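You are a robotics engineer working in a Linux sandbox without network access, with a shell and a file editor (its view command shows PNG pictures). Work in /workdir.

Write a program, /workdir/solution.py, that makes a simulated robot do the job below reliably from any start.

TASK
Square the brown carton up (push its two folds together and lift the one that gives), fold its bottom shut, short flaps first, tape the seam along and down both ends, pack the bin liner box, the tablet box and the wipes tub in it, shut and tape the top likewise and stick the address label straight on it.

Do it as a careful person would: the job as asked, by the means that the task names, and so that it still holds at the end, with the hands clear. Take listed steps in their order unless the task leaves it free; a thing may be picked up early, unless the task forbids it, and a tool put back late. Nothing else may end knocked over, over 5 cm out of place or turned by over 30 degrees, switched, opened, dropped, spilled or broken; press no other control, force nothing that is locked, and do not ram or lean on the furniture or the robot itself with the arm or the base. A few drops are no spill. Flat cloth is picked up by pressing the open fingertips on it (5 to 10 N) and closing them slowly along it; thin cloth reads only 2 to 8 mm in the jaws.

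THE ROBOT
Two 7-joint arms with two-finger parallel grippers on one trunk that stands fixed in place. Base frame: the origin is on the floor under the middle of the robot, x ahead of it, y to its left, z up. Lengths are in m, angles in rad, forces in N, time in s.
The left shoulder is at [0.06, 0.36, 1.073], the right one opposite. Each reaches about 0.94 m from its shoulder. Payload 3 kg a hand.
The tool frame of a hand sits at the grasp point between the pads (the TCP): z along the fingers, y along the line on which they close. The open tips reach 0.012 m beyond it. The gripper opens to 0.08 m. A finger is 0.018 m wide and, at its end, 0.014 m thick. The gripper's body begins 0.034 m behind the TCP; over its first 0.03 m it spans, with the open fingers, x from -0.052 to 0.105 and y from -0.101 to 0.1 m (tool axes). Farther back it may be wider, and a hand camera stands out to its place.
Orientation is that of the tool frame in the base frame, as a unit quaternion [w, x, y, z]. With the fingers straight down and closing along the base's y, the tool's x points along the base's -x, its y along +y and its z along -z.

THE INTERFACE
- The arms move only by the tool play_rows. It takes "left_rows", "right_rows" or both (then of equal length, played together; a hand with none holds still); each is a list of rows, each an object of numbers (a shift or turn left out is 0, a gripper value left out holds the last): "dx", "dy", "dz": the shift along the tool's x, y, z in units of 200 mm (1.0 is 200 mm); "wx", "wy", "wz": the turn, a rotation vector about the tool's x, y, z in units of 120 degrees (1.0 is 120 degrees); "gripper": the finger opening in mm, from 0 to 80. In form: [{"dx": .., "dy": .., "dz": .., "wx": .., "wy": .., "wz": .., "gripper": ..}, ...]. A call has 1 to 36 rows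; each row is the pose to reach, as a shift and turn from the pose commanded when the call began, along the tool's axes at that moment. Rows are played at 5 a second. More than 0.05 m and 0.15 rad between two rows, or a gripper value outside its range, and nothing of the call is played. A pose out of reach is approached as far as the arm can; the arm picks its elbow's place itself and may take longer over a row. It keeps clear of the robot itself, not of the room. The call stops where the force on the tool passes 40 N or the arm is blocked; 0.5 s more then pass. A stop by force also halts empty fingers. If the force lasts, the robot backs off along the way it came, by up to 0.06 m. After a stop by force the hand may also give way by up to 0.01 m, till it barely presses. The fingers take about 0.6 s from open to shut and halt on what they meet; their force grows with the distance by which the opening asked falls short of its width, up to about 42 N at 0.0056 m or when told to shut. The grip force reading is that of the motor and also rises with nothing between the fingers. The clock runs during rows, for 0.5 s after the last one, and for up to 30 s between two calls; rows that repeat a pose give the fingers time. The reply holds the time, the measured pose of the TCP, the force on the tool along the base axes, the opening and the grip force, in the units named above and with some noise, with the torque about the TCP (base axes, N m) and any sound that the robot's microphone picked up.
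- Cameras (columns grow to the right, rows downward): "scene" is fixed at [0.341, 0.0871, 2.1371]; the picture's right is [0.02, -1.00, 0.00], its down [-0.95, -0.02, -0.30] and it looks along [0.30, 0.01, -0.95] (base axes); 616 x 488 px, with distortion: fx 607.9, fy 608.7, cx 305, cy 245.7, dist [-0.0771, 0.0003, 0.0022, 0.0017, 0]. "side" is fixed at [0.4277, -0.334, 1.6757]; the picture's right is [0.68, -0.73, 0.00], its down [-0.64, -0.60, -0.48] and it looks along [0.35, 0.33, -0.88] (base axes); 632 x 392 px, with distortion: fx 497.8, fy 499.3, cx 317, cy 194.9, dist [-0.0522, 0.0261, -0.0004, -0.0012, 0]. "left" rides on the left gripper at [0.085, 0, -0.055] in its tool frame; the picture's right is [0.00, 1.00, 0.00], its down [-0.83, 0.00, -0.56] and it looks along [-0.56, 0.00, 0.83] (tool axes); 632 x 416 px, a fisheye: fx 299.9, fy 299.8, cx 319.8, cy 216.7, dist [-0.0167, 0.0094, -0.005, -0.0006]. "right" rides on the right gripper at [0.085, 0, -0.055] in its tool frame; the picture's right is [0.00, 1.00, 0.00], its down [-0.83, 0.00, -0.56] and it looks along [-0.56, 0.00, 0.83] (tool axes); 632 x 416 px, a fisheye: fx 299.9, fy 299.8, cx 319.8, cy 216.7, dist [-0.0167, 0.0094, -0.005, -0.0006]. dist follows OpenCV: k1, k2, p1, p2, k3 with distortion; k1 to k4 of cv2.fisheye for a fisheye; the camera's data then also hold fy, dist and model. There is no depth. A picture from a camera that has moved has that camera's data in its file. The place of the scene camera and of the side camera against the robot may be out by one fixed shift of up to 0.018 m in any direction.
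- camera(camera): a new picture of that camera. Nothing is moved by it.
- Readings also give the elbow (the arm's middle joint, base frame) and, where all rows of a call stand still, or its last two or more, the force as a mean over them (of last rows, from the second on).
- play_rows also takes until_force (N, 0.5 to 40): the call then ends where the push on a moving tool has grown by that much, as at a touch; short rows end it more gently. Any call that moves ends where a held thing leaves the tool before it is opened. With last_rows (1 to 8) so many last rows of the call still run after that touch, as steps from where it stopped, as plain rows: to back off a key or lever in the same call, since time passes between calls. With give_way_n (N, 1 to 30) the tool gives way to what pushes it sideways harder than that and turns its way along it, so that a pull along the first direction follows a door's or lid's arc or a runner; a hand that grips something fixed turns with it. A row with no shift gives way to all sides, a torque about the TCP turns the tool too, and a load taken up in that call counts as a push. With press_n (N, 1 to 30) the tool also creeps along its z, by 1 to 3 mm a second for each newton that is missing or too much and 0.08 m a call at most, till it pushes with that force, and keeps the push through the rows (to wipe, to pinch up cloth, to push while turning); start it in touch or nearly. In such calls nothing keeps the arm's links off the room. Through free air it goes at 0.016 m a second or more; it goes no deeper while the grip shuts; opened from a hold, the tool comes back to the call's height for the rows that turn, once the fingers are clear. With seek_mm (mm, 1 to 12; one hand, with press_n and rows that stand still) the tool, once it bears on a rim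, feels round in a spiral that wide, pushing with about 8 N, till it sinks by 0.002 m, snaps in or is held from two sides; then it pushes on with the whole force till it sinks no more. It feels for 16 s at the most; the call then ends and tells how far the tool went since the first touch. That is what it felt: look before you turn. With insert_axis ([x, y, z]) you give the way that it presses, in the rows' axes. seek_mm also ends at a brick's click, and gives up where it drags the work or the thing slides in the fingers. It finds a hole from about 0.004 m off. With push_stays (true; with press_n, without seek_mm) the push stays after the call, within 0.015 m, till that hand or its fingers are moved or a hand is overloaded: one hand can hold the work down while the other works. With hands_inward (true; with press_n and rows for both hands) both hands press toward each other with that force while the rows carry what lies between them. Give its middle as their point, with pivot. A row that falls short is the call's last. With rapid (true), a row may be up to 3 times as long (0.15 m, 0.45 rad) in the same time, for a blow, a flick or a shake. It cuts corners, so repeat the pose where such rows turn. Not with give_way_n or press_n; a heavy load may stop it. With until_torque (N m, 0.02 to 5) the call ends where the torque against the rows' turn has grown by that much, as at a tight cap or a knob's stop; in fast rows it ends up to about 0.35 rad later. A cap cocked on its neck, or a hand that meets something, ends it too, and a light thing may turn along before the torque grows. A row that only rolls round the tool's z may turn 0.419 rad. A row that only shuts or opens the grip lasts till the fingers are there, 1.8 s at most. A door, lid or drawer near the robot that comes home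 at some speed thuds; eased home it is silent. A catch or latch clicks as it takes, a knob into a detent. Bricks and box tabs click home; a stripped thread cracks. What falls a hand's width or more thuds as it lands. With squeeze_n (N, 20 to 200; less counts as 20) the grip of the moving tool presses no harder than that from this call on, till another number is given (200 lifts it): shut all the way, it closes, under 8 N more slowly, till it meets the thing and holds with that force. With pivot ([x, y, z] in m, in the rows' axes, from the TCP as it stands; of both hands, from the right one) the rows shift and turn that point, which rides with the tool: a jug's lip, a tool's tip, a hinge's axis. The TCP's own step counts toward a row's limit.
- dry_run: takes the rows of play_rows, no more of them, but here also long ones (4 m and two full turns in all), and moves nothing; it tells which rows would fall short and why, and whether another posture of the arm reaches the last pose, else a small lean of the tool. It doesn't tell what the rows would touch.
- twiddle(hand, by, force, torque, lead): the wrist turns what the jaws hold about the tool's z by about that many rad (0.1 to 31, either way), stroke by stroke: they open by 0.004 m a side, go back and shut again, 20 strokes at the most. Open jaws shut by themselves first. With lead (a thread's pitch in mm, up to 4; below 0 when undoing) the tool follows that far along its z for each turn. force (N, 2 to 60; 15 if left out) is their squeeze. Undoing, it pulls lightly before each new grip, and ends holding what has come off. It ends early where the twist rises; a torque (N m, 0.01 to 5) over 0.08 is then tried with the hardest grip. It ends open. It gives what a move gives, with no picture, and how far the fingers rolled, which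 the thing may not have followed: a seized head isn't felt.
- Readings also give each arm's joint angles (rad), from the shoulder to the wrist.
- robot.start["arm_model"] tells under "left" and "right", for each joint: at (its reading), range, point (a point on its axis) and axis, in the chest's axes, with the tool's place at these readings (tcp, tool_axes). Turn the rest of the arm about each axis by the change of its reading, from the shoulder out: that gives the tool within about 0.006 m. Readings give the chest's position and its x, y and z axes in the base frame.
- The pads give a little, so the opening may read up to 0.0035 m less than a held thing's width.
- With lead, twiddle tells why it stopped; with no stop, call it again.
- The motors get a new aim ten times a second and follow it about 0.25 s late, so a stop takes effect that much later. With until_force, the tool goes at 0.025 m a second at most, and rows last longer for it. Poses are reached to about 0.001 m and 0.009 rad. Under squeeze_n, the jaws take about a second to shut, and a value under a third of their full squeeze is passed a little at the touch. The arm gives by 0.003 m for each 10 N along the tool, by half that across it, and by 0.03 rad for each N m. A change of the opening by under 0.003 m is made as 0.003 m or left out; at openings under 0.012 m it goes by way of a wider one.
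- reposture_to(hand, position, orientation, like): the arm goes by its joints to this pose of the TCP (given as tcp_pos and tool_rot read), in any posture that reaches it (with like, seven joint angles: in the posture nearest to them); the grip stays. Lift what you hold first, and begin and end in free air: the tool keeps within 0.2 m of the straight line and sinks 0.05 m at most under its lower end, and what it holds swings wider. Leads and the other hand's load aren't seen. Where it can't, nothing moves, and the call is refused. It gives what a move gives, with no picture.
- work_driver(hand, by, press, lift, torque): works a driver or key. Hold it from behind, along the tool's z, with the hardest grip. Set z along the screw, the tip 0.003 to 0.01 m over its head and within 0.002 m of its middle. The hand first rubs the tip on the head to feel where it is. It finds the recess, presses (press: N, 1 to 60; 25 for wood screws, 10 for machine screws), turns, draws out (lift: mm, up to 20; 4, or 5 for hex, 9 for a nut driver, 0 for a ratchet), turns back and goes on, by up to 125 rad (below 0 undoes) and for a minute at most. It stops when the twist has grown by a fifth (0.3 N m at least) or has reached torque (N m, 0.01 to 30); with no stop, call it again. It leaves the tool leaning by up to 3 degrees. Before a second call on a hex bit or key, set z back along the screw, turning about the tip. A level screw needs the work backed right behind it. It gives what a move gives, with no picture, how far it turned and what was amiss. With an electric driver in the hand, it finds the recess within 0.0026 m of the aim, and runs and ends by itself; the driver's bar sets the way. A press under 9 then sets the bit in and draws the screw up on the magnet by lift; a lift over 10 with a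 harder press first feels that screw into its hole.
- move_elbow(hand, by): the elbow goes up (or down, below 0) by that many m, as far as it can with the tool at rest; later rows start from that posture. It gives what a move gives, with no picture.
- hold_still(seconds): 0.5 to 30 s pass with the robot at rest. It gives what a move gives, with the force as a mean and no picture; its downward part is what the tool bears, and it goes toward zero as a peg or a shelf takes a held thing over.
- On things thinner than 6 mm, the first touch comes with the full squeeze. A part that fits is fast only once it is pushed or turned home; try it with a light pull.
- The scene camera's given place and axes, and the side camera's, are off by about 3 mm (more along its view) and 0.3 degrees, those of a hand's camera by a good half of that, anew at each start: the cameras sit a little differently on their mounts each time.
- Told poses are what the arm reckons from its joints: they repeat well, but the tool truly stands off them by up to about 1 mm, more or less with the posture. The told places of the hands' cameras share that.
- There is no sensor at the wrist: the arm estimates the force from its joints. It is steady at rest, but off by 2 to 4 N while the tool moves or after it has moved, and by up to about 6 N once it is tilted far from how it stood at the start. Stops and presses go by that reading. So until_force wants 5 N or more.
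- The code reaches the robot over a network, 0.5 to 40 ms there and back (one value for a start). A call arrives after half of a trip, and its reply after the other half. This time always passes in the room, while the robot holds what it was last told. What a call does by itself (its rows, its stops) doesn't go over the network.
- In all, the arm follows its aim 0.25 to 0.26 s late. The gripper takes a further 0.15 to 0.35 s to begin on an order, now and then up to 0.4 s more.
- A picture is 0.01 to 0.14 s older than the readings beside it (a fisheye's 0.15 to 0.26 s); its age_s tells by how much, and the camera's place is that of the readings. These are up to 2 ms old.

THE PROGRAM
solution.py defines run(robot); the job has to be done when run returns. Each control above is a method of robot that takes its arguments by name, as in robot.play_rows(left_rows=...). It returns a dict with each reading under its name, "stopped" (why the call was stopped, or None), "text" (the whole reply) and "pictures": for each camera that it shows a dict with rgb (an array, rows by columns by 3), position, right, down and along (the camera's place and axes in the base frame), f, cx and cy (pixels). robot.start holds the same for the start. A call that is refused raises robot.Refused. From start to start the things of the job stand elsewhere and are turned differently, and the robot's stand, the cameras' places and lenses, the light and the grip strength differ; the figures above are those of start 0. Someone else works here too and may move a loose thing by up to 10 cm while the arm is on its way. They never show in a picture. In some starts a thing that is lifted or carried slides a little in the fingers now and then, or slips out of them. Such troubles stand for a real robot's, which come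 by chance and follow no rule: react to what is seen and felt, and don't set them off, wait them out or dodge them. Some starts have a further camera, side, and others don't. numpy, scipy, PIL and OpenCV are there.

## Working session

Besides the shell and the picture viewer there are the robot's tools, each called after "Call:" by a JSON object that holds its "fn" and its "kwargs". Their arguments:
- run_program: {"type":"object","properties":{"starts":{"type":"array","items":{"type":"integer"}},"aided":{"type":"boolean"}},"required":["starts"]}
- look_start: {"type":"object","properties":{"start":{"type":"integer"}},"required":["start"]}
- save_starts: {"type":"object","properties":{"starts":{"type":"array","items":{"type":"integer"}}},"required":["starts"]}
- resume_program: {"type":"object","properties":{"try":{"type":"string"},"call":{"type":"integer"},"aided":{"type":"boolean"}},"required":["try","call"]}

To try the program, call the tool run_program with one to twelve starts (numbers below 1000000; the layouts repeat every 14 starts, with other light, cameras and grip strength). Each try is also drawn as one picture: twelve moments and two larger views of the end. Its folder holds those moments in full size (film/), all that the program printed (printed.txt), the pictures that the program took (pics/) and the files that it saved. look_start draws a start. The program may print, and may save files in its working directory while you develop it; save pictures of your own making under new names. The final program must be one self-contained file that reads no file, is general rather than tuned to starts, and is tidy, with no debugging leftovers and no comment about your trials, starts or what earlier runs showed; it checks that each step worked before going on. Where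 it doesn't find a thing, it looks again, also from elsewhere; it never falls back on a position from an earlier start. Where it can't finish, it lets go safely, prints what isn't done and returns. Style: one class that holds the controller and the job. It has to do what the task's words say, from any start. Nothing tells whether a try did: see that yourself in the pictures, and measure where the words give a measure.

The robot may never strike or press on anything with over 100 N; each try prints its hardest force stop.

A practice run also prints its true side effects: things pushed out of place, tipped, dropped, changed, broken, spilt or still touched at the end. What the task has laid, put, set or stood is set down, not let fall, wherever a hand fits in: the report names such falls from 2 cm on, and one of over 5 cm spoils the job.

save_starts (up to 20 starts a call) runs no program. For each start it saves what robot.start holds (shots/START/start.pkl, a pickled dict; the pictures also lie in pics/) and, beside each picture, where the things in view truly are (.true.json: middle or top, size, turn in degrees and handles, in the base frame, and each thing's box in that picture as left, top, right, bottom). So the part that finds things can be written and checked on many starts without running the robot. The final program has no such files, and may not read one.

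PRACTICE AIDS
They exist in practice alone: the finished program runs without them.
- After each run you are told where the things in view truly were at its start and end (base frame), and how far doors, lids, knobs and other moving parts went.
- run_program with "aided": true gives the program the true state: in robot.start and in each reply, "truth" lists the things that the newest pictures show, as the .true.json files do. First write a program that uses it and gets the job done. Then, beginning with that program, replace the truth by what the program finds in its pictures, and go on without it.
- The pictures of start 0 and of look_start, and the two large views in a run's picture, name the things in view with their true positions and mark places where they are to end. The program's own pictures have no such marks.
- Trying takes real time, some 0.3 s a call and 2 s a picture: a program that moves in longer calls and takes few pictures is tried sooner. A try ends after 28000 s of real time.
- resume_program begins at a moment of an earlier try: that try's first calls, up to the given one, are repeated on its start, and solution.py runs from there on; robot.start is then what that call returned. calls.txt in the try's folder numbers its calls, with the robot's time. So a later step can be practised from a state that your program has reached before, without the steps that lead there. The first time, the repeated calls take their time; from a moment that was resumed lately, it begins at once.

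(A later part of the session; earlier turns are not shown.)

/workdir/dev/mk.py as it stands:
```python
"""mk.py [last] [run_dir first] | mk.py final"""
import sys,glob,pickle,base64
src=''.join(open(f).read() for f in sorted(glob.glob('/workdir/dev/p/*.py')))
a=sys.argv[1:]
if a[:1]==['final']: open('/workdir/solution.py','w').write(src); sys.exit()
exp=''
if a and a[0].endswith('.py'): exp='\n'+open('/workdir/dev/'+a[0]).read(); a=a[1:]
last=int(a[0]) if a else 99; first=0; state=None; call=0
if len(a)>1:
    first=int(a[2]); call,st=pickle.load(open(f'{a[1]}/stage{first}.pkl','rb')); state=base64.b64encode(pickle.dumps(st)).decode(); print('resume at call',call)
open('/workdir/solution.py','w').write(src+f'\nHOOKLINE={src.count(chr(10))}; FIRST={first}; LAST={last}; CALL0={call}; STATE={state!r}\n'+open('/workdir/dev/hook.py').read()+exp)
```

```bash
cd /workdir/dev; cat p/f_tape.py p/g_label.py p/z_run.py
```

```text
    # The tape

    def holding_gun(self, origin, axes):
        """The pose of the right hand that has the gun there."""
        return origin + axes @ (self.hold[0], 0, self.hold[1]), axes @ turn(Y, self.hold[2]) @ DOWN

    def gun_pose(self, rise):
        return self.holding_gun(spot(self.places[GUN], 0.779 + rise), turn(UP, self.places[GUN][2]))

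    def swing_poses(self):
        """From the gun lying flat to the gun hanging head down beside the carton, all close over the table."""
        def diving(dive):
            height = 0.78 + 0.189 * sin(dive) + 0.029 * cos(dive)
            return np.array([0.74, -0.38, height]), turn(UP, -90) @ turn(Y, dive + self.hold[2]) @ DOWN

        return [self.gun_pose(0.03)] + [diving(dive) for dive in range(0, 91, 15)]

    def roller_pose(self, near, up, lean=0.0):
        """The pose that has the gun's roller there, with the handle leaning towards the robot.

        The roller keeps a little to the right, the more so at the near end, which yields that way under its push.
        """
        axes = turn(self.left, -lean) @ np.column_stack([-UP, -self.near, -self.left])
        return self.holding_gun(self.on(np.interp(lean, (8, 55), (-0.002, -0.0045)), near, up) - axes @ ROLLER, axes)

    def check_hold(self):
        """See how the hanging gun has drooped in the jaws. If it seems to have slid too, feel for the table with it."""
        picture = self.picture(RIGHT)
        picture["free"][300:] = False
        picture["free"][350:412, 290:350] = True
        guesses = [np.r_[self.hold + change, 0, 0] for change in ((0, 0, 0), (0, 0, -10), (-0.04, 0, -5))]
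        hold, score = match([picture], [filled(paint(picture, "red"), 2000)],
                            lambda hold, _: handle_shape(hold, self.pose(RIGHT)),
                            guesses, np.array([0.01, 0.003, 6, 0.003, 1]))
        if score < 0.75:
            raise RuntimeError("the tape gun has twisted in the jaws")
        self.hold = np.r_[GUN_HOLD[0], hold[1:3]]
        if abs(hold[0] - GUN_HOLD[0]) > 0.004:
            hanging = self.swing_poses()[-1]
            self.play({RIGHT: [hanging, shifted(hanging, -UP * 0.045)]}, step=0.005, until_force=7)
            self.hold[0] = ROLLER[0] + 0.012 + TABLE - self.aim[RIGHT][0][2]
            self.settle({RIGHT: [hanging]})

    def find_gun(self):
        """The origin and axes of the gun, however it lies."""
        pictures = []
        for x, y, twist in ((0.6, -0.44, 0), (0.72, -0.5, 60), (0.76, -0.27, 90), (0.66, -0.12, 0)):
            pictures += self.pictures_from({RIGHT: (np.array([x, y, 1.1]), turn(UP, twist) @ leaning(-X, 5))})
        place, score = match_gun(pictures)
        if score < 0.3:
            raise RuntimeError("the tape gun isn't found")
        return gun_frame(place)

    def gun_merit(self, gun, pose, opening):
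        """How well the right hand can take the fallen gun in this pose; below zero if it can't."""
        reach = max(stretch(RIGHT, shifted(pose, -pose[1][:, 2] * back)) for back in (0, 0.03))
        lean = np.linalg.norm(split(RIGHT, pose[1])[:2])
        if reach > 0.717 or lean > 70:
            return -1.0
        points = hand_points(pose, opening)
        local = (points[:len(BODY)] - gun[0]) @ gun[1]
        carton = [(spot(self.carton), self.carton[2], HALF_LENGTH, HALF_WIDTH, self.top + 0.05 - TABLE)]
        space = min(room(points, carton), room(np.linspace(wrist(RIGHT, pose), SHOULDER[RIGHT], 25), carton) - 0.05,
                    room(local, [(X * 0.005, 0, 0.065, 0.011, 0.013), (ROLL, 0, 0.045, 0.045, 0.027)]),
                    points[:, 2].min() - TABLE, 0.01)
        beyond = np.minimum(points[:, 0] - 0.87 - 0.34 * (points[:, 2] - TABLE), points[:, 1] + 0.27).max()
        return space / (1 + lean / 30 + 60 * max(reach - 0.69, 0) + 100 * max(beyond, 0))

    def drag_gun(self, gun):
        """Draw a gun that can't be gripped into the open, with the fingertips on its roll or its handle."""
        origin, axes = gun
        crown = origin + axes @ ROLL + UP * (0.053 * np.hypot(*axes[2, :2]) + 0.028 * abs(axes[2, 2]))
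        rim = crown + unit(spot(SHOULDER[RIGHT] - crown, 0)) * 0.04 * abs(axes[2, 2])
        tops = [(crown, 1), (rim, 0.8),
                *((origin + axes[:, 0] * along + UP * 0.014, 0.2) for along in (-0.05, 0, 0.04))]
        poses = [(pose, worth) for top, worth in tops for pose in fingertips_on(top)]
        pose, _ = max(poses, key=lambda choice: self.gun_merit(gun, choice[0], 0) * choice[1])
        if self.gun_merit(gun, pose, 0) < 0:
            if self.carton[1] > self.bench + 0.07:
                raise RuntimeError("the tape gun lies out of reach")
            self.slide_carton(self.bench + 0.115)
            return
        self.travel({RIGHT: shifted(pose, UP * 0.025)}, {RIGHT: 0})
        self.nudge(RIGHT, -UP * 0.045, step=0.005, until_force=7)
        way = spot((0.74, -0.44) - crown[:2], 0)
        self.play({RIGHT: [shifted(self.aim[RIGHT], by) for by in (way * Y * 0.7, way)]}, step=0.008, press_n=10)
        self.nudge(RIGHT, UP * 0.05)

    def recover_gun(self):
        """Bring a gun that has slipped out of the hand back to lie flat at its place."""
        for _ in tries("the tape gun can't be put back", 8):
            if not self.gun_astray:
                return
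            self.attempt(self.find_standing, (52, 90), (90,))
            origin, axes = gun = self.find_gun()
            grips = [((origin + axes @ grip[0], axes @ grip[1]), *rest) for grip, *rest in gun_grips(self.gun_home)]
            pose, opening, _, goal = max(grips, key=lambda grip: self.gun_merit(gun, *grip[:2]) / (1 + grip[2]))
            if self.gun_merit(gun, pose, opening) < 0:
                self.drag_gun(gun)
                continue
            self.travel({RIGHT: shifted(pose, -pose[1][:, 2] * 0.06)}, {RIGHT: opening})
            if self.play({RIGHT: [pose]}, step=0.01, until_force=9) or self.jaws(RIGHT, 0) < 0.018:
                self.jaws(RIGHT, opening)
                self.nudge(RIGHT, -pose[1][:, 2] * 0.07, step=0.02)
                continue
            self.nudge(RIGHT, UP * 0.03, step=0.006)
            beside = pose[0][1] < self.carton[1] - 0.17
            self.travel({RIGHT: shifted(goal, UP * 0.06)}, over=pose[0][2] + 0.06 if beside else self.top + 0.17)
            self.play({RIGHT: [shifted(goal, -UP * 0.02)]}, step=0.005, until_force=8)
            self.jaws(RIGHT, opening)
            self.nudge(RIGHT, -goal[1][:, 2] * 0.09, step=0.01)
            if axes[:, 2] @ pose[1][:, 2] < -0.5:
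                self.places[GUN] = self.gun_home
                self.gun_astray = self.gun_has_moved()

    def gun_has_moved(self):
        """Look where the gun lies, and tell whether that isn't where it was thought to be."""
        place, self.hold = self.places[GUN], GUN_HOLD
        if not self.spot_thing(GUN, *self.pictures_from({RIGHT: self.gun_pose(0.14)})):
            self.survey(RIGHT, [GUN])
        return np.linalg.norm((self.places[GUN] - place)[:3] * (1, 1, 0.001)) > 0.02

    def take_gun(self):
        self.gun_astray = True
        for _ in tries("the tape gun can't be picked up", 4):
            if self.gun_has_moved():
                self.gun_home = self.places[GUN]
                continue
            self.settle({RIGHT: [self.gun_pose(0.06)]}, {RIGHT: 0.036}, step=0.03)
            blocked = self.play({RIGHT: [self.gun_pose(0)]}, step=0.01, until_force=9)
            if not blocked and abs(self.jaws(RIGHT, 0) - 0.022) < 0.003:
                self.put_down = self.put_gun_back
                self.settle({RIGHT: [self.gun_pose(0.005), self.gun_pose(0.015), *self.swing_poses()]})
                return
            self.jaws(RIGHT, 0.036)

    def put_gun_back(self):
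        self.places[GUN] = self.gun_home
        position, axes = self.aim[RIGHT]
        offset = position - self.on(0, 0, 0)
        clear = position + unit(offset) * 0.025
        self.play({RIGHT: [(clear, axes), (clear - self.left * max(offset @ self.left + 0.14, 0), axes),
                           *self.swing_poses()[::-1]]})
        self.play({RIGHT: [self.gun_pose(-0.01)]}, step=0.005, until_force=9)
        self.release(RIGHT, 0.036)
        self.gun_astray = self.gun_has_moved()

    def run_roller(self, stages):
        self.play({RIGHT: [self.roller_pose(*stage) for stage in stages]})
        return self.heard()

    def heard(self):
        return self.state["text"].partition("heard:")[2].partition("\n")[0]

    def hold_flaps_shut(self):
        """Press both long flaps down at the near end, one finger on each, and see where the carton then stands."""
        def straddle(height):
            return self.on(0, 0.092, height + 0.012), facing(-UP, self.near)

        self.travel({LEFT: straddle(0.065), RIGHT: shifted(self.side_views(self.top + 0.14)[RIGHT], -Y * 0.06)},
                    {LEFT: 0.076})
        for angle in (45, 53, 62, 74, 94):
            self.play({LEFT: [straddle(0.06 * cos(angle) + 0.001)]}, {LEFT: WIDTH + CARD - 0.12 * sin(angle)},
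                      step=0.01)
        place, score = self.match_carton([self.picture(hand) for hand in SIDE],
                                         lambda place, _: carton_shape(place, self.top),
                                         [np.r_[self.carton[:4], [90] * 4]], (0.01, 0.02, 4, 1, 0.1, 0.1, 0.1, 0.1))
        if score < 0.5:
            raise RuntimeError("the flaps aren't held shut")
        self.carton = place

    def lay_strip(self, tail):
        """Run the gun up the far end, along the seam and down the near end."""
        self.recover_gun()
        self.hold_flaps_shut()
        self.take_gun()
        self.check_hold()
        way = [shifted(self.roller_pose(-0.14, -tail, 8), -self.left * 0.14)]
        wall = [(near, -tail, 8) for near in (-0.136, -0.133, -0.127, -0.121, -0.116)]
        wall += [(-0.113 + 0.013 * t, -tail + (tail - 0.009) * t, 8) for t in np.linspace(0, 1, 9)]
        corner = [(-0.108, -0.008, 8), (-0.116, -0.004, 6), (-0.121, 0.004, 5), (-0.12, 0.016, 3), (-0.11, 0.021, 1),
                  (-0.098, 0.019), (-0.098, 0.011), (-0.098, 0.011)]
        self.play({RIGHT: way + [self.roller_pose(*stage) for stage in wall + corner]})
        stuck, sounds = self.heard().count("rip") > 1, self.heard().partition("rip")[2]
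        sounds += self.run_roller([(near, 0.0115) for near in np.linspace(-0.094, -0.065, 7)])
        if self.opening(RIGHT) > 0.0245:
            raise RuntimeError("the tape gun is caught at the far edge")
        anchor = touching(self.on(0.052, 0.02, CARD / 2), UP, leaning(self.left, 45))
        self.nudge(LEFT, UP * 0.03)
        self.settle({LEFT: [shifted(anchor, (self.left + UP) * 0.06), shifted(anchor, UP * 0.01)]}, {LEFT: 0})
        self.play({LEFT: [shifted(anchor, -UP * 0.006)]}, step=0.005)
        sounds += self.run_roller([(near, 0.012) for near in np.linspace(-0.06, 0.09, 20)])
        sounds += self.run_roller([(0.09 + 0.01 * t, 0.012 - 0.003 * t, 55 * t) for t in np.linspace(0, 1, 14)[1:]])
        corner = [(0.105, 0.01, 55), (0.11, 0.012, 55), (0.118, 0.017, 58), (0.128, 0.015, 64), (0.133, 0.007, 71),
                  (0.134, -0.002, 78), (0.131, -0.007, 84), (0.125, -0.007, 84)]
        sounds += self.run_roller(corner + [(0.12, up, 84) for up in np.linspace(-0.007, -0.025, 5)])
        sag = 0.004 + np.clip(10 * (self.opening(RIGHT) - 0.0221), 0, 0.008)
        cut = self.run_roller([(0.12, up, 84) for up in np.linspace(-0.028, sag - tail, 5)]
                              + [(0.12, sag - tail, lean) for lean in (77, 70, 63, 56, 50, 46, 46, 42, 42, 42)])
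        self.strip_whole = stuck and "snap" not in sounds and "snap" in cut
        self.put_gun_back()
        self.nudge(LEFT, self.left * 0.03 + UP * 0.06)

    def taped(self, picture, line):
        """Whether tape lies along these points: there the colour is fuller than on the card beside them."""
        outer, *inner, other = (sample(picture, line + self.left * offset)[1:].prod(0)
                                for offset in (-0.038, -0.011, 0.011, 0.038))
        return np.mean(np.minimum(*inner) > 1.1 * (outer + other) / 2) > 0.85

    def seam_is_taped(self):
        def wall(end):
            return [self.on(0, end * HALF_LENGTH, up) for up in np.linspace(-0.033, -0.008, 10)]

        self.nudge(LEFT, self.left * 0.15)
        axes = turn(UP, self.carton[2]) @ DOWN
        near, = self.pictures_from({RIGHT: (self.on(-0.03, 0.15, 0.1), axes)})
        far, = self.pictures_from({RIGHT: (self.on(-0.05, -0.125, 0.06), turn(self.left, -20) @ turn(UP, 160) @ axes)})
        self.travel({RIGHT: self.side_views(1.08)[RIGHT]})
        seam = [self.on(0, along, CARD) for along in np.linspace(-0.105, 0.105, 30)]
        return self.taped(near, wall(1)) and self.taped(near, seam) and self.taped(far, wall(-1))

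    def tape(self, tail):
        for attempt in tries("the tape doesn't lie along the seam and down both ends", 4):
            if not (self.strip_whole and self.top < TABLE + WIDTH):
                self.recover_gun()
            self.slide_carton(self.bench)
            if (self.strip_whole or attempt > 1) and self.seam_is_taped():
                self.strip_whole = False
                return
            self.lay_strip(tail)

    # The label

    def take_label(self):
        """Pinch the end that stands out over the feeder and peel the label off.

        A label that was taken before and is no longer on the feeder clings to a finger, and is pinched there.
        """
        for _ in tries("the label isn't found"):
            ahead = heading(self.places[LABEL][2])
            picture, = self.pictures_from({LEFT: (spot(self.places[LABEL], 0.96) - ahead * 0.12, leaning(-ahead, 15))})
            if self.spot_thing(LABEL, picture):
                break
            if self.attempt(self.survey, LEFT, [LABEL]) and LABEL in self.handled:
                self.jaws(LEFT, 0)
                return
        ahead = heading(self.places[LABEL][2])
        tips = spot(self.places[LABEL], TABLE + self.places[LABEL][5]) - ahead * 0.043
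        self.travel({LEFT: label_pose(tips - ahead * 0.04, ahead, 40)}, {LEFT: 0.03}, over=0.93)
        self.play({LEFT: [label_pose(tips, ahead, 40)]}, step=0.008)
        self.jaws(LEFT, 0.018)
        self.nudge(LEFT, UP * 0.012, step=0.008)
        self.jaws(LEFT, 0)
        self.handled.add(LABEL)
        self.nudge(LEFT, UP * 0.1, step=0.006)

    def stick_label(self):
        """Let the label's hanging end down on the left flap, lower the rest after it, and pin it while letting go."""
        if self.attempt(self.find_label) is None:
            return
        ahead, end = -self.near, self.on(0.037, -0.052, 0.002)
        pin = touching(self.on(0.016, -0.04, CARD / 2), UP, leaning(turn(UP, 60) @ -self.left, 28))
        aside = shifted(pin, UP * 0.04 - self.left * 0.06)
        self.travel({RIGHT: aside}, {RIGHT: 0})
        self.take_label()
        self.travel({LEFT: label_pose(end - ahead * 0.077 + UP * 0.09, ahead, 30)}, over=self.top + 0.13)
        stages = ((0.077, 0.064, 30), (0.086, 0.05, 38), (0.092, 0.038, 48), (0.094, 0.03, 55))
        self.play({LEFT: [label_pose(end - ahead * back + UP * up, ahead, pitch) for back, up, pitch in stages]},
                  step=0.004, swing=3)
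        self.play({RIGHT: [shifted(pin, UP * 0.015 - self.left * 0.015),
                           *(shifted(pin, UP * rise) for rise in (0.005, 0, -0.004, -0.004))]})
        self.jaws(LEFT, 0.014)
        self.nudge(LEFT, UP * 0.02 - ahead * 0.045, step=0.004)
        self.play({RIGHT: [shifted(pin, UP * 0.015), aside]})
        self.find_label()

    def find_label(self):
        """The place of the label on the carton."""
        def shape(place, _):
            return thing_shape(LABEL, np.r_[place, self.places[LABEL][3:5], self.top + CARD / 2 - TABLE])

        pictures, masks = self.find_standing((90,), (90,)), []
        lid = [block(self.on(0, 0, CARD / 2), self.near * LENGTH, self.left * WIDTH, UP * 0.001)]
        for picture in pictures:
            pixels = np.argwhere(np.ones_like(picture["free"]))[:, ::-1]
            inside = miss(picture, rays(picture, pixels), lid).reshape(picture["free"].shape) < 0
            masks.append(filled(paint(picture, "pale") & inside, 300))
        guess = np.r_[self.on(0.037, 0, 0)[:2], self.carton[2]]
        place, score = match(pictures, masks, shape, [guess], np.array([0.03, 0.03, 20]))
        if score < 0.6:
            raise RuntimeError("the label isn't on the carton")
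        return place

    def press_label(self):
        place = self.find_label()
        along = heading(place[2])
        middle, axes = spot(place, self.top), facing(-UP, -along)
        self.travel({LEFT: (middle + along * 0.045 + UP * 0.04, axes), RIGHT: shifted(self.aim[RIGHT], -Y * 0.15)},
                    {LEFT: 0.03})
        for ahead in np.linspace(0.045, -0.045, 4):
            self.play({LEFT: [(middle + along * ahead + UP * up, axes)
                              for up in (0.025, 0.016, 0.012, 0.009, 0.009, 0.009)]})
            self.nudge(LEFT, UP * 0.016)
        if abs(self.find_label()[2] - self.carton[2]) > 6:
            raise RuntimeError("the label is askew")

    # The job

    def steps(self):
        return [("finding the things", self.find_everything),
                ("making room", self.clear_bench),
                ("squaring the carton", self.square),
                ("standing it bottom up", self.stand_bottom_up),
                ("setting it straight", self.swing_to_bench),
                ("opening the long bottom flaps", self.spread_long_flaps),
                ("folding the short bottom flaps", self.fold_short_flaps),
                ("folding the long bottom flaps", self.fold_long_flaps),
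                ("taping the bottom", lambda: self.tape(0.055)),
                ("turning the carton upright", self.stand_upright),
                ("setting it straight again", self.swing_to_bench),
                ("opening the long top flaps", self.spread_long_flaps),
                ("packing the goods", self.pack_goods),
                ("folding the short top flaps", self.fold_short_flaps),
                ("folding the long top flaps", self.fold_long_flaps),
                ("taping the top", lambda: self.tape(0.043)),
                ("sticking the label on", self.stick_label),
                ("pressing the label down straight", self.press_label),
                ("putting the tape gun back", self.recover_gun)]

    def let_go(self):
        """Put down what is still held, open the hands and draw them back."""
        if self.put_down and self.opening(RIGHT if self.put_down == self.put_gun_back else LEFT) > 0.01:
            self.attempt(self.put_down)
        for hand in SIDE:
            self.attempt(self.release, hand, self.opening(hand) + 0.016)
        self.attempt(self.play, {hand: [shifted(pose, -pose[1][:, 2] * 0.05)] for hand, pose in self.aim.items()},
                     step=0.01)
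        rest = {hand: (np.array([0.58, 0.33 * side, 1.1]), DOWN) for hand, side in SIDE.items()}
        self.attempt(self.travel, rest, over=1.1)
        for hand in SIDE:
            self.attempt(self.unwind, hand, rest[hand][0])

    def attempt(self, action, *arguments, **options):
        """Gives what went wrong, or None."""
        try:
            action(*arguments, **options)
        except (RuntimeError, self.robot.Refused) as trouble:
            return trouble
        return None

    def work(self):
        steps = self.steps()
        for index, (_, step) in enumerate(steps):
            for _ in range(10):
                trouble = self.attempt(step)
                if trouble is None:
                    break
                self.let_go()
            else:
                print(f"Given up because {trouble}. Not done: " + "; ".join(name for name, _ in steps[index:]))
                return
        print("The carton is packed, taped and labelled.")


def run(robot):
    CartonPacker(robot).work()
```

```bash
cd /workdir/runs; ls -d 088*; grep -n -i "HOLD\|twist" 088_start113/log.txt | head -40; cat 088_start113/printed.txt | tail -20
```

```text
088_start113
088_start116
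088_start117
088_start118
088_start119
088_start120
088_start121
088_start122
088_start123
088_start124
59:39 t107 wait:589<push_over:1012 hold_still |l [658 62 932] F[0.5 0.3 -0.7] w39.9 g0 T[-0.05 0.06 -0.10] q[-0.1 0.6 0.4 1.9 1.1 0.9 1.0] |r [674 -81 870] F[-0.8 -0.1 3.8] w79.9 g0 T[0.08 -0.13 0.04] q[0.9 0.6 -0.5 2.0 0.1 0.2 1.0]
105:72 t184 wait:589<spread_long_flaps:1145 hold_still |l [656 18 956] F[3.8 -2.2 5.6] w0.0 g17 T[0.08 0.23 -0.06] q[-0.1 0.6 0.7 1.7 -0.3 0.9 -0.9] |r [673 -218 955] F[-2.4 2.0 5.6] w0.0 g16 T[-0.11 -0.24 -0.10] q[0.4 0.4 -0.3 1.9 0.3 0.9 -1.6]
123:85 t218 wait:589<fold_short_flaps:1168 hold_still |l [663 169 1087] F[0.8 -0.3 -0.1] w79.9 g0 T[-0.01 -0.05 -0.10] q[-0.3 0.3 0.6 1.8 0.1 1.1 -1.3] |r [706 -107 920] F[-0.7 0.6 4.6] w0.0 g17 T[-0.18 -0.26 0.12] q[0.9 0.6 -0.6 1.7 0.8 0.9 1.7]
132:92 t249 wait:589<fold_short_flaps:1168 hold_still |l [661 169 1086] F[0.9 0.6 0.9] w79.9 g0 T[-0.05 -0.02 0.04] q[-0.3 0.2 0.6 1.8 0.1 1.1 -1.4] |r [628 -109 919] F[1.2 -0.4 4.6] w0.0 g16 T[0.24 -0.28 0.09] q[0.6 0.4 -0.2 2.0 0.5 0.6 1.8]
153:108 t295 wait:589<fold_long_flaps:1199 hold_still |l [662 -75 942] F[-0.4 0.4 4.9] w0.0 g16 T[-0.08 -0.15 0.04] q[-0.0 0.7 0.7 1.7 0.8 0.5 -1.8] |r [663 -121 945] F[0.3 -0.6 6.3] w0.0 g16 T[-0.18 -0.10 -0.12] q[0.5 0.4 -0.2 1.9 1.1 1.0 1.1]
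167:117 t312 travel:602<hold_flaps_shut:1365  |l [570 -99 1003] F[0.2 -0.1 1.3] w75.9 g0 T[0.14 0.01 -0.10] q[0.4 0.5 0.4 1.6 -0.2 1.1 0.9] |r [661 -326 1067] F[-0.8 0.5 0.7] w79.9 g0 T[0.22 -0.18 0.05] q[0.2 0.2 -0.2 1.9 0.3 1.1 -1.7]
168:118 t313 hold_flaps_shut:1368<lay_strip:1380  |l [568 -99 982] F[-0.2 0.7 1.6] w69.0 g0 T[-0.08 0.02 -0.01] q[0.4 0.5 0.3 1.6 -0.2 1.1 0.9]
169:119 t314 hold_flaps_shut:1368<lay_strip:1380  |l [569 -99 976] F[-0.6 0.6 2.9] w56.8 g0 T[-0.14 0.00 0.07] q[0.4 0.5 0.3 1.6 -0.2 1.0 0.9]
170:120 t315 hold_flaps_shut:1368<lay_strip:1380  |l [569 -99 969] F[0.2 0.5 4.5] w47.5 g0 T[-0.02 0.01 0.10] q[0.4 0.5 0.3 1.6 -0.2 1.0 0.9]
171:121 t316 hold_flaps_shut:1368<lay_strip:1380  |l [569 -99 959] F[-0.1 1.0 6.6] w38.3 g0 T[-0.11 0.09 0.00] q[0.5 0.6 0.3 1.6 -0.2 1.0 0.9]
172:122 t317 hold_flaps_shut:1368<lay_strip:1380  |l [569 -99 940] F[1.8 -0.4 9.8] w32.3 g0 T[0.05 0.09 -0.01] q[0.5 0.6 0.3 1.6 -0.2 1.0 0.9]
173:123 pic left hold_flaps_shut:1370<lay_strip:1380
174:124 pic right hold_flaps_shut:1370<lay_strip:1380
184:131 pic right check_hold:1233<lay_strip:1382
185:132 t337 check_hold:1245<lay_strip:1382  |l [569 -99 943] F[1.0 0.0 6.5] w32.7 g0 T[0.10 0.18 -0.01] q[0.5 0.6 0.3 1.6 -0.2 1.0 0.9] |r [740 -380 941] F[0.3 1.2 -1.5] w22.1 g21 T[-0.04 -0.01 0.13] q[-0.2 0.9 -0.2 1.3 1.4 1.8 0.8]
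187:133 t338 check_hold:1247<lay_strip:1382  |l [569 -99 943] F[0.9 -0.4 6.9] w33.0 g0 T[0.11 0.16 -0.02] q[0.5 0.6 0.3 1.6 -0.2 1.0 0.9] |r [740 -380 969] F[0.0 1.0 -2.7] w22.1 g21 T[-0.04 0.09 -0.08] q[-0.2 0.9 -0.2 1.4 1.4 1.8 0.8]
188:   HOLD [56.2 0.8 -9.6] sc 0.95
260:183 t463 wait:589<spread_long_flaps:1145 hold_still |l [660 18 882] F[-1.4 -0.1 6.8] w0.0 g16 T[0.09 0.00 0.09] q[0.0 0.7 0.5 1.7 -0.3 0.8 -0.9] |r [658 -218 881] F[-1.3 2.3 6.7] w0.0 g16 T[0.04 -0.05 0.11] q[0.2 0.4 0.0 2.0 0.2 0.7 -1.5]
361:262 t652 wait:589<fold_short_flaps:1168 hold_still |l [659 170 1012] F[0.2 0.9 2.1] w79.9 g0 T[0.06 0.03 0.10] q[0.2 0.3 0.0 1.9 0.3 0.9 -1.5] |r [699 -108 845] F[-1.9 1.5 4.1] w0.0 g15 T[-0.07 -0.24 0.13] q[0.6 0.7 -0.3 1.7 0.7 0.7 1.7]
370:269 t682 wait:589<fold_short_flaps:1168 hold_still |l [658 170 1013] F[0.3 -0.2 2.3] w79.9 g0 T[0.23 0.10 -0.01] q[0.3 0.3 -0.0 1.9 0.3 0.9 -1.5] |r [622 -106 845] F[1.3 -0.9 4.5] w0.0 g16 T[0.13 -0.14 0.24] q[0.5 0.5 -0.1 2.1 0.6 0.5 1.7]
391:285 t727 wait:589<fold_long_flaps:1199 hold_still |l [658 -74 869] F[-0.6 1.6 7.1] w0.0 g16 T[0.08 0.07 0.04] q[0.3 0.8 0.2 1.6 1.2 0.7 -2.1] |r [658 -121 869] F[0.5 -2.3 6.1] w0.0 g16 T[0.06 -0.11 0.08] q[0.4 0.6 -0.1 1.9 1.1 0.9 1.0]
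405:294 t744 travel:602<hold_flaps_shut:1365  |l [566 -98 930] F[1.1 -0.5 1.9] w75.6 g0 T[0.21 0.13 -0.02] q[0.9 0.6 -0.2 1.6 0.1 0.9 0.7] |r [660 -326 992] F[0.2 0.1 0.6] w79.9 g0 T[0.12 -0.17 0.13] q[0.1 0.2 -0.1 2.0 0.4 1.0 -1.8]
406:295 t745 hold_flaps_shut:1368<lay_strip:1380  |l [567 -97 907] F[0.1 0.9 2.1] w68.6 g0 T[-0.03 -0.08 -0.05] q[0.9 0.6 -0.2 1.7 0.1 0.9 0.7]
407:296 t746 hold_flaps_shut:1368<lay_strip:1380  |l [567 -98 902] F[-0.3 1.7 2.0] w57.8 g0 T[-0.14 -0.03 -0.05] q[0.9 0.6 -0.2 1.7 0.1 0.9 0.7]
408:297 t748 hold_flaps_shut:1368<lay_strip:1380  |l [568 -98 894] F[0.4 1.0 4.4] w47.9 g0 T[-0.10 -0.09 0.02] q[0.9 0.6 -0.2 1.7 0.1 0.9 0.7]
409:298 t749 hold_flaps_shut:1368<lay_strip:1380  |l [568 -98 884] F[-1.3 1.2 7.3] w37.6 g0 T[-0.12 -0.10 0.02] q[0.9 0.6 -0.2 1.7 0.1 0.9 0.7]
410:299 t750 hold_flaps_shut:1368<lay_strip:1380  |l [567 -98 866] F[-1.0 1.6 11.3] w32.3 g0 T[-0.12 -0.04 0.06] q[0.9 0.7 -0.2 1.7 0.1 0.8 0.7]
411:300 pic left hold_flaps_shut:1370<lay_strip:1380
412:301 pic right hold_flaps_shut:1370<lay_strip:1380
422:308 pic right check_hold:1233<lay_strip:1382
423:   HOLD [58.0 1.0 0.0] sc 0.14
424:!!! TROUBLE the tape gun has twisted in the jaws
470:344 t846 travel:602<hold_flaps_shut:1365  |l [568 -98 929] F[0.8 1.0 2.0] w75.6 g0 T[-0.02 -0.05 -0.06] q[0.7 0.6 0.0 1.6 -0.0 0.9 0.8] |r [659 -325 992] F[0.4 0.3 0.0] w79.9 g0 T[0.00 -0.10 0.11] q[-0.2 0.2 0.2 2.0 0.3 0.9 -1.7]
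471:345 t847 hold_flaps_shut:1368<lay_strip:1380  |l [567 -97 908] F[1.4 0.2 0.7] w68.6 g0 T[0.02 -0.04 0.03] q[0.7 0.6 0.0 1.7 -0.0 0.9 0.8]
472:346 t848 hold_flaps_shut:1368<lay_strip:1380  |l [567 -98 902] F[0.8 -0.4 -0.1] w57.8 g1 T[0.15 -0.01 -0.02] q[0.7 0.6 0.0 1.7 -0.0 0.9 0.8]
473:347 t849 hold_flaps_shut:1368<lay_strip:1380  |l [567 -97 895] F[1.7 -1.4 4.4] w47.9 g1 T[0.18 -0.02 0.07] q[0.7 0.6 0.0 1.7 -0.0 0.9 0.8]
474:348 t851 hold_flaps_shut:1368<lay_strip:1380  |l [566 -98 885] F[0.0 -0.7 5.1] w38.0 g0 T[0.30 -0.01 0.01] q[0.7 0.6 0.0 1.7 -0.0 0.8 0.8]
475:349 t852 hold_flaps_shut:1368<lay_strip:1380  |l [567 -98 867] F[-0.6 0.0 10.1] w32.7 g0 T[0.16 -0.09 0.06] q[0.7 0.7 0.0 1.7 -0.0 0.8 0.8]
476:350 pic left hold_flaps_shut:1370<lay_strip:1380
477:351 pic right hold_flaps_shut:1370<lay_strip:1380
trouble in taping the top : the tape gun has twisted in the jaws
The carton is packed, taped and labelled.
```

```bash
cd /workdir/runs; sed -n 412,500p 088_start113/log.txt | cut -c1-260; ls 088_start113 | grep c308; cat ../dev/vt.py
```

```text
301 pic right hold_flaps_shut:1370<lay_strip:1380
   FIT ('[661.3 -94.2]', '[1.2 0.2 90.0 90.0 90.0 90.0]') sc 0.87
   TRUE front [0.662, -0.172, 0.802] yaw -179.0 tilt 90 inside [0.662, -0.096, 0.758] bB=90.0 fB=90.0 lB=89.7 bT=90.3 fT=90.2 lT=90.0 rT=90.0 bW=90.9 lW=89.1 rW=89.1
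302 t754 travel:602<gun_has_moved:1324  |r [716 -405 920] F[-0.3 -0.5 0.4] w79.9 g0 T[0.06 -0.06 0.11] q[0.2 0.5 -0.3 1.8 0.2 0.9 -0.4]
303 pic right gun_has_moved:1324<take_gun:1331
   SPOT tape gun True [ 0.6594 -0.4162 11.8145  0.307   0.125   0.058 ] sc 1.00 err [-2.6 1.8] 0.8 z0.779 tilt 0
304 t756 take_gun:1334<lay_strip:1381  |l [567 -99 866] F[-1.1 1.3 11.4] w32.7 g0 T[-0.11 -0.05 0.05] q[0.9 0.7 -0.2 1.7 0.1 0.8 0.7] |r [716 -404 839] F[0.8 -0.6 1.0] w35.6 g0 T[-0.05 -0.03 -0.02] q[0.2 0.7 -0.3 1.8 0.3 0.7 -0.4]
305 t759 take_gun:1335<lay_strip:1381  |l [567 -99 866] F[-1.2 1.6 11.7] w32.7 g0 T[-0.10 -0.04 0.03] q[0.9 0.7 -0.2 1.7 0.1 0.8 0.7] |r [716 -405 781] F[-0.8 -0.2 2.0] w35.6 g0 T[0.21 -0.15 0.04] q[0.2 0.8 -0.3 1.7 0.3 0.7 -0.5]
306 t760 jaws:581<take_gun:1336  |r [716 -405 781] F[-2.2 0.0 4.5] w22.1 g21 T[0.08 -0.30 -0.14] q[0.2 0.8 -0.3 1.8 0.3 0.7 -0.5]
307 t767 take_gun:1338<lay_strip:1381  |l [567 -99 866] F[-1.3 1.8 11.3] w32.7 g0 T[-0.10 -0.06 0.06] q[0.9 0.7 -0.2 1.7 0.1 0.8 0.7] |r [740 -380 971] F[1.3 1.1 0.4] w37.6 g21 T[0.09 0.43 -0.06] q[-0.3 0.9 -0.1 1.3 1.4 1.9 0.9]
308 pic right check_hold:1233<lay_strip:1382
   HOLD [58.0 1.0 0.0] sc 0.14
!!! TROUBLE the tape gun has twisted in the jaws
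309 t773 put_gun_back:1347<attempt:1551  |r [718 -407 809] F[-0.4 -0.4 0.5] w22.1 g22 T[-0.02 -0.38 -0.15] q[0.2 0.7 -0.3 1.8 0.3 0.7 -0.5]
310 t775 put_gun_back:1349<attempt:1551  |r [719 -407 773] F[-2.8 -1.4 7.7] w22.1 g21 T[0.09 -0.23 0.24] q[0.2 0.8 -0.3 1.7 0.3 0.6 -0.5]
311 t777 jaws:581<release:586  |r [719 -407 774] F[-0.5 -0.5 0.9] w36.0 g0 T[-0.05 -0.07 0.12] q[0.2 0.8 -0.3 1.7 0.3 0.7 -0.5]
312 t780 travel:602<gun_has_moved:1324  |r [716 -406 919] F[-0.7 -0.7 1.2] w79.9 g0 T[0.07 -0.09 0.16] q[0.2 0.5 -0.3 1.8 0.2 0.9 -0.4]
313 pic right gun_has_moved:1324<put_gun_back:1351
   SPOT tape gun True [ 0.751  -0.3984 12.6053  0.307   0.125   0.058 ] sc 0.91 err [-5.0 0.6] 0.6 z0.779 tilt 0
314 t782 jaws:581<release:586  |l [568 -99 872] F[-0.8 2.1 8.4] w48.2 g0 T[0.04 0.04 -0.03] q[0.9 0.7 -0.2 1.7 0.1 0.8 0.7]
315 t783 jaws:581<release:586  |r [716 -406 919] F[-0.6 -0.9 1.1] w79.9 g0 T[0.10 -0.09 0.14] q[0.2 0.5 -0.3 1.8 0.2 0.9 -0.4]
316 t785 attempt:1551<let_go:1541  |l [568 -97 911] F[0.9 0.9 1.3] w48.8 g0 T[0.02 0.12 -0.11] q[0.9 0.6 -0.2 1.7 0.1 0.9 0.7] |r [716 -406 968] F[-0.2 -0.4 -0.3] w79.9 g0 T[0.15 -0.30 -0.14] q[0.2 0.4 -0.3 1.8 0.2 1.0 -0.4]
317 t789 travel:602<attempt:1551  |l [580 331 1098] F[0.5 0.4 2.4] w48.8 g0 T[0.09 -0.13 -0.01] q[0.5 -0.1 -0.4 2.1 -0.0 1.1 0.1] |r [581 -330 1100] F[0.5 -0.1 1.5] w79.9 g0 T[0.07 0.03 0.22] q[0.3 -0.1 -0.3 2.1 -0.0 1.1 0.1]
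318 t790 unwind:607<attempt:1551 reposture_to |l [580 330 1100] F[1.3 1.0 2.6] w48.8 g0 T[-0.02 0.11 0.01] q[0.0 -0.1 0.0 2.1 0.0 1.1 0.1]
319 t792 unwind:607<attempt:1551 reposture_to |r [580 -330 1100] F[-0.5 -0.8 0.8] w79.9 g0 T[0.06 -0.12 0.17] q[0.0 -0.1 0.0 2.1 0.0 1.1 0.1]
=== stage 15 taping the top after call 319
320 t796 travel:602<find_carton:643  |l [661 76 1012] F[0.3 1.4 0.8] w79.9 g0 T[-0.10 0.13 0.11] q[0.2 0.4 0.3 1.8 0.2 0.9 -1.3] |r [662 -264 1013] F[-0.3 -0.1 1.8] w79.9 g0 T[-0.03 -0.13 0.07] q[0.0 0.2 0.1 1.9 0.3 1.0 -1.6]
321 pic left find_carton:643<find_standing:664
322 pic right find_carton:643<find_standing:664
   FIT ('[658.5 -95.5]', '[0.9 0.5 53.4 53.2 90.0 90.0]') sc 0.85
   TRUE front [0.662, -0.173, 0.802] yaw -179.0 tilt 90 inside [0.661, -0.096, 0.758] bB=90.0 fB=90.0 lB=89.7 bT=52.5 fT=52.4 lT=87.8 rT=87.8 bW=90.9 lW=89.1 rW=89.1
323 t801 travel:602<find_gun:1253  |r [600 -440 1099] F[-1.3 -1.0 1.6] w79.9 g0 T[0.31 -0.14 0.22] q[-0.1 -0.1 -0.1 2.1 0.0 1.0 -0.2]
324 pic right find_gun:1253<recover_gun:1300
325 t804 travel:602<find_gun:1253  |r [720 -500 1100] F[-0.2 0.4 0.5] w79.9 g0 T[-0.03 0.05 0.21] q[-0.2 0.4 -0.1 1.5 0.1 1.2 -1.3]
326 pic right find_gun:1253<recover_gun:1300
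327 t807 travel:602<find_gun:1253  |r [760 -270 1100] F[-0.1 -0.7 0.3] w79.9 g0 T[0.16 0.03 0.07] q[0.0 0.5 0.1 1.3 0.0 1.3 -1.5]
328 pic right find_gun:1253<recover_gun:1300
329 t811 travel:602<find_gun:1253  |r [661 -120 1101] F[0.1 -1.0 0.2] w79.9 g0 T[0.08 -0.16 0.16] q[0.4 0.2 0.0 1.7 -0.0 1.1 0.4]
330 pic right find_gun:1253<recover_gun:1300
   GUN sc 0.80 {'name': 'red tape gun', 'centre': [0.843, -0.363, 0.779], 'size': [0.307, 0.125, 0.058], 'yaw': 12.0, 'tilt': 0, 'foot_top_z': [0.75, 0.808], 'handles': [[0.756, -0.399, 0.779]]}
   GUN at [760 -397 777] u [0.97 0.22 -0.02] v [-0.22 0.97 0.04] w [0.03 -0.03 1.00]
331 t819 travel:602<recover_gun:1306  |r [815 -386 835] F[0.5 0.1 1.6] w44.9 g0 T[0.07 0.00 -0.02] q[-0.0 1.0 -0.0 1.2 0.1 1.0 -0.3]
332 t822 recover_gun:1307<tape:1430  |r [813 -385 776] F[-0.5 -0.5 1.1] w44.9 g0 T[0.01 -0.18 0.14] q[-0.0 1.1 -0.0 1.2 0.1 0.9 -0.3]
333 t823 jaws:581<recover_gun:1307  |r [814 -385 776] F[-0.4 -0.9 0.8] w22.1 g21 T[-0.16 -0.47 0.11] q[-0.0 1.1 -0.0 1.2 0.1 0.9 -0.3]
334 t825 recover_gun:1311<tape:1430  |r [813 -385 806] F[0.3 0.0 -3.7] w22.1 g21 T[-0.06 0.15 -0.14] q[-0.0 1.0 -0.0 1.2 0.1 1.0 -0.3]
335 t827 travel:602<recover_gun:1313  |r [712 -407 839] F[0.7 -0.5 -3.1] w22.1 g21 T[0.12 0.27 0.16] q[0.0 0.6 -0.1 1.8 0.1 0.7 -0.3]
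336 t830 recover_gun:1314<tape:1430  |r [714 -407 776] F[-1.1 -1.3 -1.1] w22.1 g21 T[-0.08 -0.22 0.18] q[0.0 0.8 -0.1 1.8 0.1 0.6 -0.3]
     >> stopped in row 16 (right hand): the force on the tool changed by as much as was asked; the commanded pose now lies on the row's line, as far along as the tool got
337 t832 jaws:581<recover_gun:1315  |r [714 -407 776] F[-0.5 -0.9 1.7] w44.9 g0 T[0.07 -0.29 0.09] q[0.0 0.8 -0.1 1.8 0.1 0.6 -0.3]
338 t834 recover_gun:1316<tape:1430  |r [713 -407 865] F[0.1 -1.6 -0.3] w44.9 g0 T[0.23 -0.07 -0.10] q[0.0 0.6 -0.1 1.8 0.1 0.8 -0.3]
339 t836 travel:602<gun_has_moved:1324  |r [716 -405 919] F[-0.4 -0.1 1.1] w79.9 g0 T[0.07 -0.04 -0.04] q[0.0 0.5 -0.1 1.8 0.1 0.9 -0.3]
340 pic right gun_has_moved:1324<recover_gun:1319
   SPOT tape gun True [ 0.6544 -0.4178 11.9966  0.307   0.125   0.058 ] sc 1.00 err [-1.6 2.2] -0.0 z0.779 tilt 0
341 t840 travel:602<find_carton:643  |l [659 75 1013] F[0.8 -0.5 0.6] w79.9 g0 T[0.22 -0.01 -0.01] q[0.2 0.4 0.3 1.8 0.2 0.9 -1.3] |r [659 -266 1013] F[0.7 -0.3 0.6] w79.9 g0 T[0.11 -0.24 -0.08] q[-0.1 0.2 0.2 2.0 0.3 1.0 -1.6]
342 pic left find_carton:643<find_standing:664
343 pic right find_carton:643<find_standing:664
   FIT ('[658.9 -95.7]', '[0.9 0.2 53.3 53.1 90.0 90.0]') sc 0.94
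   TRUE front [0.662, -0.173, 0.802] yaw -179.0 tilt 90 inside [0.661, -0.096, 0.758] bB=90.0 fB=90.0 lB=89.7 bT=52.5 fT=52.4 lT=87.8 rT=87.8 bW=90.9 lW=89.1 rW=89.1
344 t846 travel:602<hold_flaps_shut:1365  |l [568 -98 929] F[0.8 1.0 2.0] w75.6 g0 T[-0.02 -0.05 -0.06] q[0.7 0.6 0.0 1.6 -0.0 0.9 0.8] |r [659 -325 992] F[0.4 0.3 0.0] w79.9 g0 T[0.00 -0.10 0.11] q[-0.2 0.2 0.2 2.0 0.3 0.9 -1.7]
345 t847 hold_flaps_shut:1368<lay_strip:1380  |l [567 -97 908] F[1.4 0.2 0.7] w68.6 g0 T[0.02 -0.04 0.03] q[0.7 0.6 0.0 1.7 -0.0 0.9 0.8]
346 t848 hold_flaps_shut:1368<lay_strip:1380  |l [567 -98 902] F[0.8 -0.4 -0.1] w57.8 g1 T[0.15 -0.01 -0.02] q[0.7 0.6 0.0 1.7 -0.0 0.9 0.8]
347 t849 hold_flaps_shut:1368<lay_strip:1380  |l [567 -97 895] F[1.7 -1.4 4.4] w47.9 g1 T[0.18 -0.02 0.07] q[0.7 0.6 0.0 1.7 -0.0 0.9 0.8]
348 t851 hold_flaps_shut:1368<lay_strip:1380  |l [566 -98 885] F[0.0 -0.7 5.1] w38.0 g0 T[0.30 -0.01 0.01] q[0.7 0.6 0.0 1.7 -0.0 0.8 0.8]
349 t852 hold_flaps_shut:1368<lay_strip:1380  |l [567 -98 867] F[-0.6 0.0 10.1] w32.7 g0 T[0.16 -0.09 0.06] q[0.7 0.7 0.0 1.7 -0.0 0.8 0.8]
350 pic left hold_flaps_shut:1370<lay_strip:1380
351 pic right hold_flaps_shut:1370<lay_strip:1380
   FIT ('[661.2 -94.3]', '[1.4 0.1 90.0 90.0 90.0 90.0]') sc 0.90
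   TRUE front [0.662, -0.173, 0.802] yaw -179.0 tilt 90 inside [0.661, -0.096, 0.758] bB=90.0 fB=90.0 lB=89.7 bT=90.0 fT=89.9 lT=89.7 rT=89.7 bW=90.9 lW=89.1 rW=89.1
352 t856 travel:602<gun_has_moved:1324  |r [711 -406 920] F[-0.1 0.4 0.7] w79.9 g0 T[0.07 -0.10 0.26] q[0.0 0.5 -0.1 1.8 0.1 0.9 -0.3]
353 pic right gun_has_moved:1324<take_gun:1331
   SPOT tape gun True [ 0.6539 -0.4179 11.9678  0.307   0.125   0.058 ] sc 1.00 err [-2.1 2.1] -0.0 z0.779 tilt 0
354 t858 take_gun:1334<lay_strip:1381  |l [567 -98 867] F[-0.3 -0.2 10.2] w33.0 g0 T[0.18 -0.10 0.08] q[0.7 0.7 0.0 1.7 -0.0 0.8 0.8] |r [711 -406 840] F[-1.2 -0.4 0.5] w36.0 g0 T[0.15 -0.20 0.12] q[0.0 0.6 -0.1 1.8 0.1 0.7 -0.3]
355 t861 take_gun:1335<lay_strip:1381  |l [567 -98 867] F[-1.0 0.6 9.9] w33.0 g0 T[0.12 -0.05 0.12] q[0.7 0.7 0.0 1.7 -0.0 0.8 0.8] |r [711 -406 780] F[-0.1 0.1 2.0] w36.0 g0 T[0.11 0.05 0.21] q[0.0 0.7 -0.1 1.8 0.1 0.6 -0.3]
356 t862 jaws:581<take_gun:1336  |r [710 -406 780] F[-0.3 -0.4 1.5] w22.1 g21 T[0.08 -0.02 0.03] q[0.0 0.7 -0.1 1.8 0.1 0.6 -0.3]
357 t868 take_gun:1338<lay_strip:1381  |l [567 -98 867] F[-0.7 0.6 9.8] w33.3 g0 T[0.12 -0.04 0.12] q[0.7 0.7 0.0 1.7 -0.0 0.8 0.8] |r [740 -381 968] F[-0.2 1.7 -2.2] w22.1 g21 T[-0.34 0.10 -0.10] q[-0.4 0.9 0.1 1.3 1.3 1.8 0.9]
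358 pic right check_hold:1233<lay_strip:1382
359 t871 check_hold:1245<lay_strip:1382  |l [567 -98 870] F[-0.7 0.8 5.0] w33.7 g0 T[0.10 0.01 -0.02] q[0.7 0.6 0.0 1.7 -0.0 0.8 0.8] |r [740 -380 941] F[-1.0 1.4 -2.5] w22.1 g21 T[0.01 0.15 -0.21] q[-0.4 0.9 0.0 1.3 1.2 1.7 0.9]
     >> stopped in row 11 (right hand): the force on the tool changed by as much as was asked; the commanded pose now lies on the row's line, as far along as the tool got
360 t872 check_hold:1247<lay_strip:1382  |l [567 -98 870] F[-0.9 0.5 5.7] w33.7 g0 T[0.08 0.03 0.02] q[0.7 0.6 0.0 1.7 -0.0 0.8 0.8] |r [740 -380 969] F[0.6 1.5 -3.9] w22.1 g20 T[0.12 0.11 0.03] q[-0.4 0.8 0.0 1.4 1.2 1.7 0.9]
   HOLD [56.1 0.3 -9.0] sc 0.96
361 t879 lay_strip:1388<tape:1435  |l [567 -98 867] F[0.5 -1.4 0.6] w33.7 g0 T[0.15 0.12 0.11] q[0.7 0.7 0.0 1.7 -0.0 0.8 0.8] |r [792 -92 1048] F[1.1 2.1 8.3] w22.1 g21 T[-0.15 0.14 0.08] q[-0.0 0.8 0.2 1.3 1.3 1.4 1.1]
     >> heard: rip, rip
362 t881 run_roller:1354<lay_strip:1390  |l [567 -98 867] F[0.5 -1.0 0.0] w33.7 g0 T[0.14 0.12 0.09] q[0.7 0.7 0.0 1.7 -0.0 0.8 0.8] |r [760 -93 1048] F[1.9 2.4 7.0] w22.1 g20 T[-0.03 0.26 0.01] q[-0.0 0.7 0.2 1.4 1.4 1.3 1.0]
     >> heard: rip
363 t882 lay_strip:1394<tape:1435  |l [567 -98 897] F[1.0 -0.4 -0.8] w33.7 g0 T[0.14 0.09 0.03] q[0.7 0.6 0.0 1.7 -0.0 0.9 0.8]
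364 t886 lay_strip:1395<tape:1435  |l [640 -41 884] F[0.0 -0.8 0.8] w0.0 g16 T[0.11 0.18 0.06] q[-0.2 0.8 0.8 1.9 0.4 0.4 -1.6]
365 t888 lay_strip:1396<tape:1435  |l [640 -40 869] F[-2.5 1.2 12.7] w0.0 g17 T[0.13 0.17 0.15] q[-0.2 0.9 0.8 1.9 0.4 0.3 -1.6]
366 t892 run_roller:1354<lay_strip:1397  |l [640 -40 869] F[-1.7 0.7 12.2] w0.0 g16 T[0.14 0.15 0.09] q[-0.2 0.9 0.8 1.9 0.4 0.3 -1.6] |r [604 -97 1048] F[1.8 1.6 8.0] w22.1 g21 T[0.20 0.33 0.06] q[-0.1 0.3 0.3 2.1 1.5 1.3 0.8]
     >> heard: rip, rip, rip
c308_right.pkl
import sys,pickle,glob,time,json; sys.path.insert(0,'/workdir/dev')
exec(''.join(open(f).read() for f in sorted(glob.glob('/workdir/dev/p/*.py'))))
from PIL import Image
np.set_printoptions(precision=4, suppress=True, linewidth=200)
def raw(f):
    d=pickle.load(open(glob.glob(f if f.startswith('/') else f'/workdir/runs/{f}*')[0],'rb'))
    if 'png' in d: d['pic']['rgb']=cv2.imdecode(d['png'],1)
    return d
def ld(f,cal=True):
    d=raw(f); t=d.get('truth') or []; t=t['things'] if isinstance(t,dict) else t
    m=d.get('mount'); pc=remounted(develop(d['pic']),m if cal and m is not None else np.zeros(6)); pc['hand']=LEFT if 'left' in glob.glob(f if f.startswith('/') else f'/workdir/runs/{f}*')[0] else RIGHT; pc['d']=d
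    return pc,{x['name']:x for x in t}
def overlay(pc,mask,solids):
    im=pc['rgb'].copy()
    if mask is not None:
        e=cv2.morphologyEx(mask.astype(np.uint8),cv2.MORPH_GRADIENT,np.ones((2,2)))>0; im[e]=(0,255,255)
    if solids is not None:
        g=np.argwhere(np.ones(im.shape[:2]))[:,::-1]; m=miss(pc,rays(pc,g),solids).reshape(im.shape[:2]); im[np.abs(m)<0.5]=(255,0,255)
    im[~pc['free']]//=2
    return im
def sheet(ims,cols=3,f='/workdir/dev/v.png',size=(632,416)):
    ims=[cv2.resize(i,size,interpolation=cv2.INTER_AREA if i.shape[1]>size[0] else cv2.INTER_CUBIC) for i in ims]; ims=ims+[ims[0]*0]*(-len(ims)%cols)
    Image.fromarray(np.vstack([np.hstack(ims[i:i+cols]) for i in range(0,len(ims),cols)])).save(f)
```

```bash
cd /workdir/dev; python3 mk.py final; cp ../solution.py final_089.py; python3 -m pyflakes ../solution.py 2>&1 | head; awk 'length($0)>120' ../solution.py | wc -l; grep -n "truth\|open(\|pickle\|print" ../solution.py; wc -l ../solution.py
```

```text
python3.13: No module named pyflakes
0
358:def footprints(name, place):
737:        boxes = [box for name, place in self.places.items() if name != but for box in footprints(name, place)]
937:            return max(0.012 - room(swept + Y * y, footprints(name, self.places[name])), 0)
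1565:                print(f"Given up because {trouble}. Not done: " + "; ".join(name for name, _ in steps[index:]))
1567:        print("The carton is packed, taped and labelled.")
1571 ../solution.py
```

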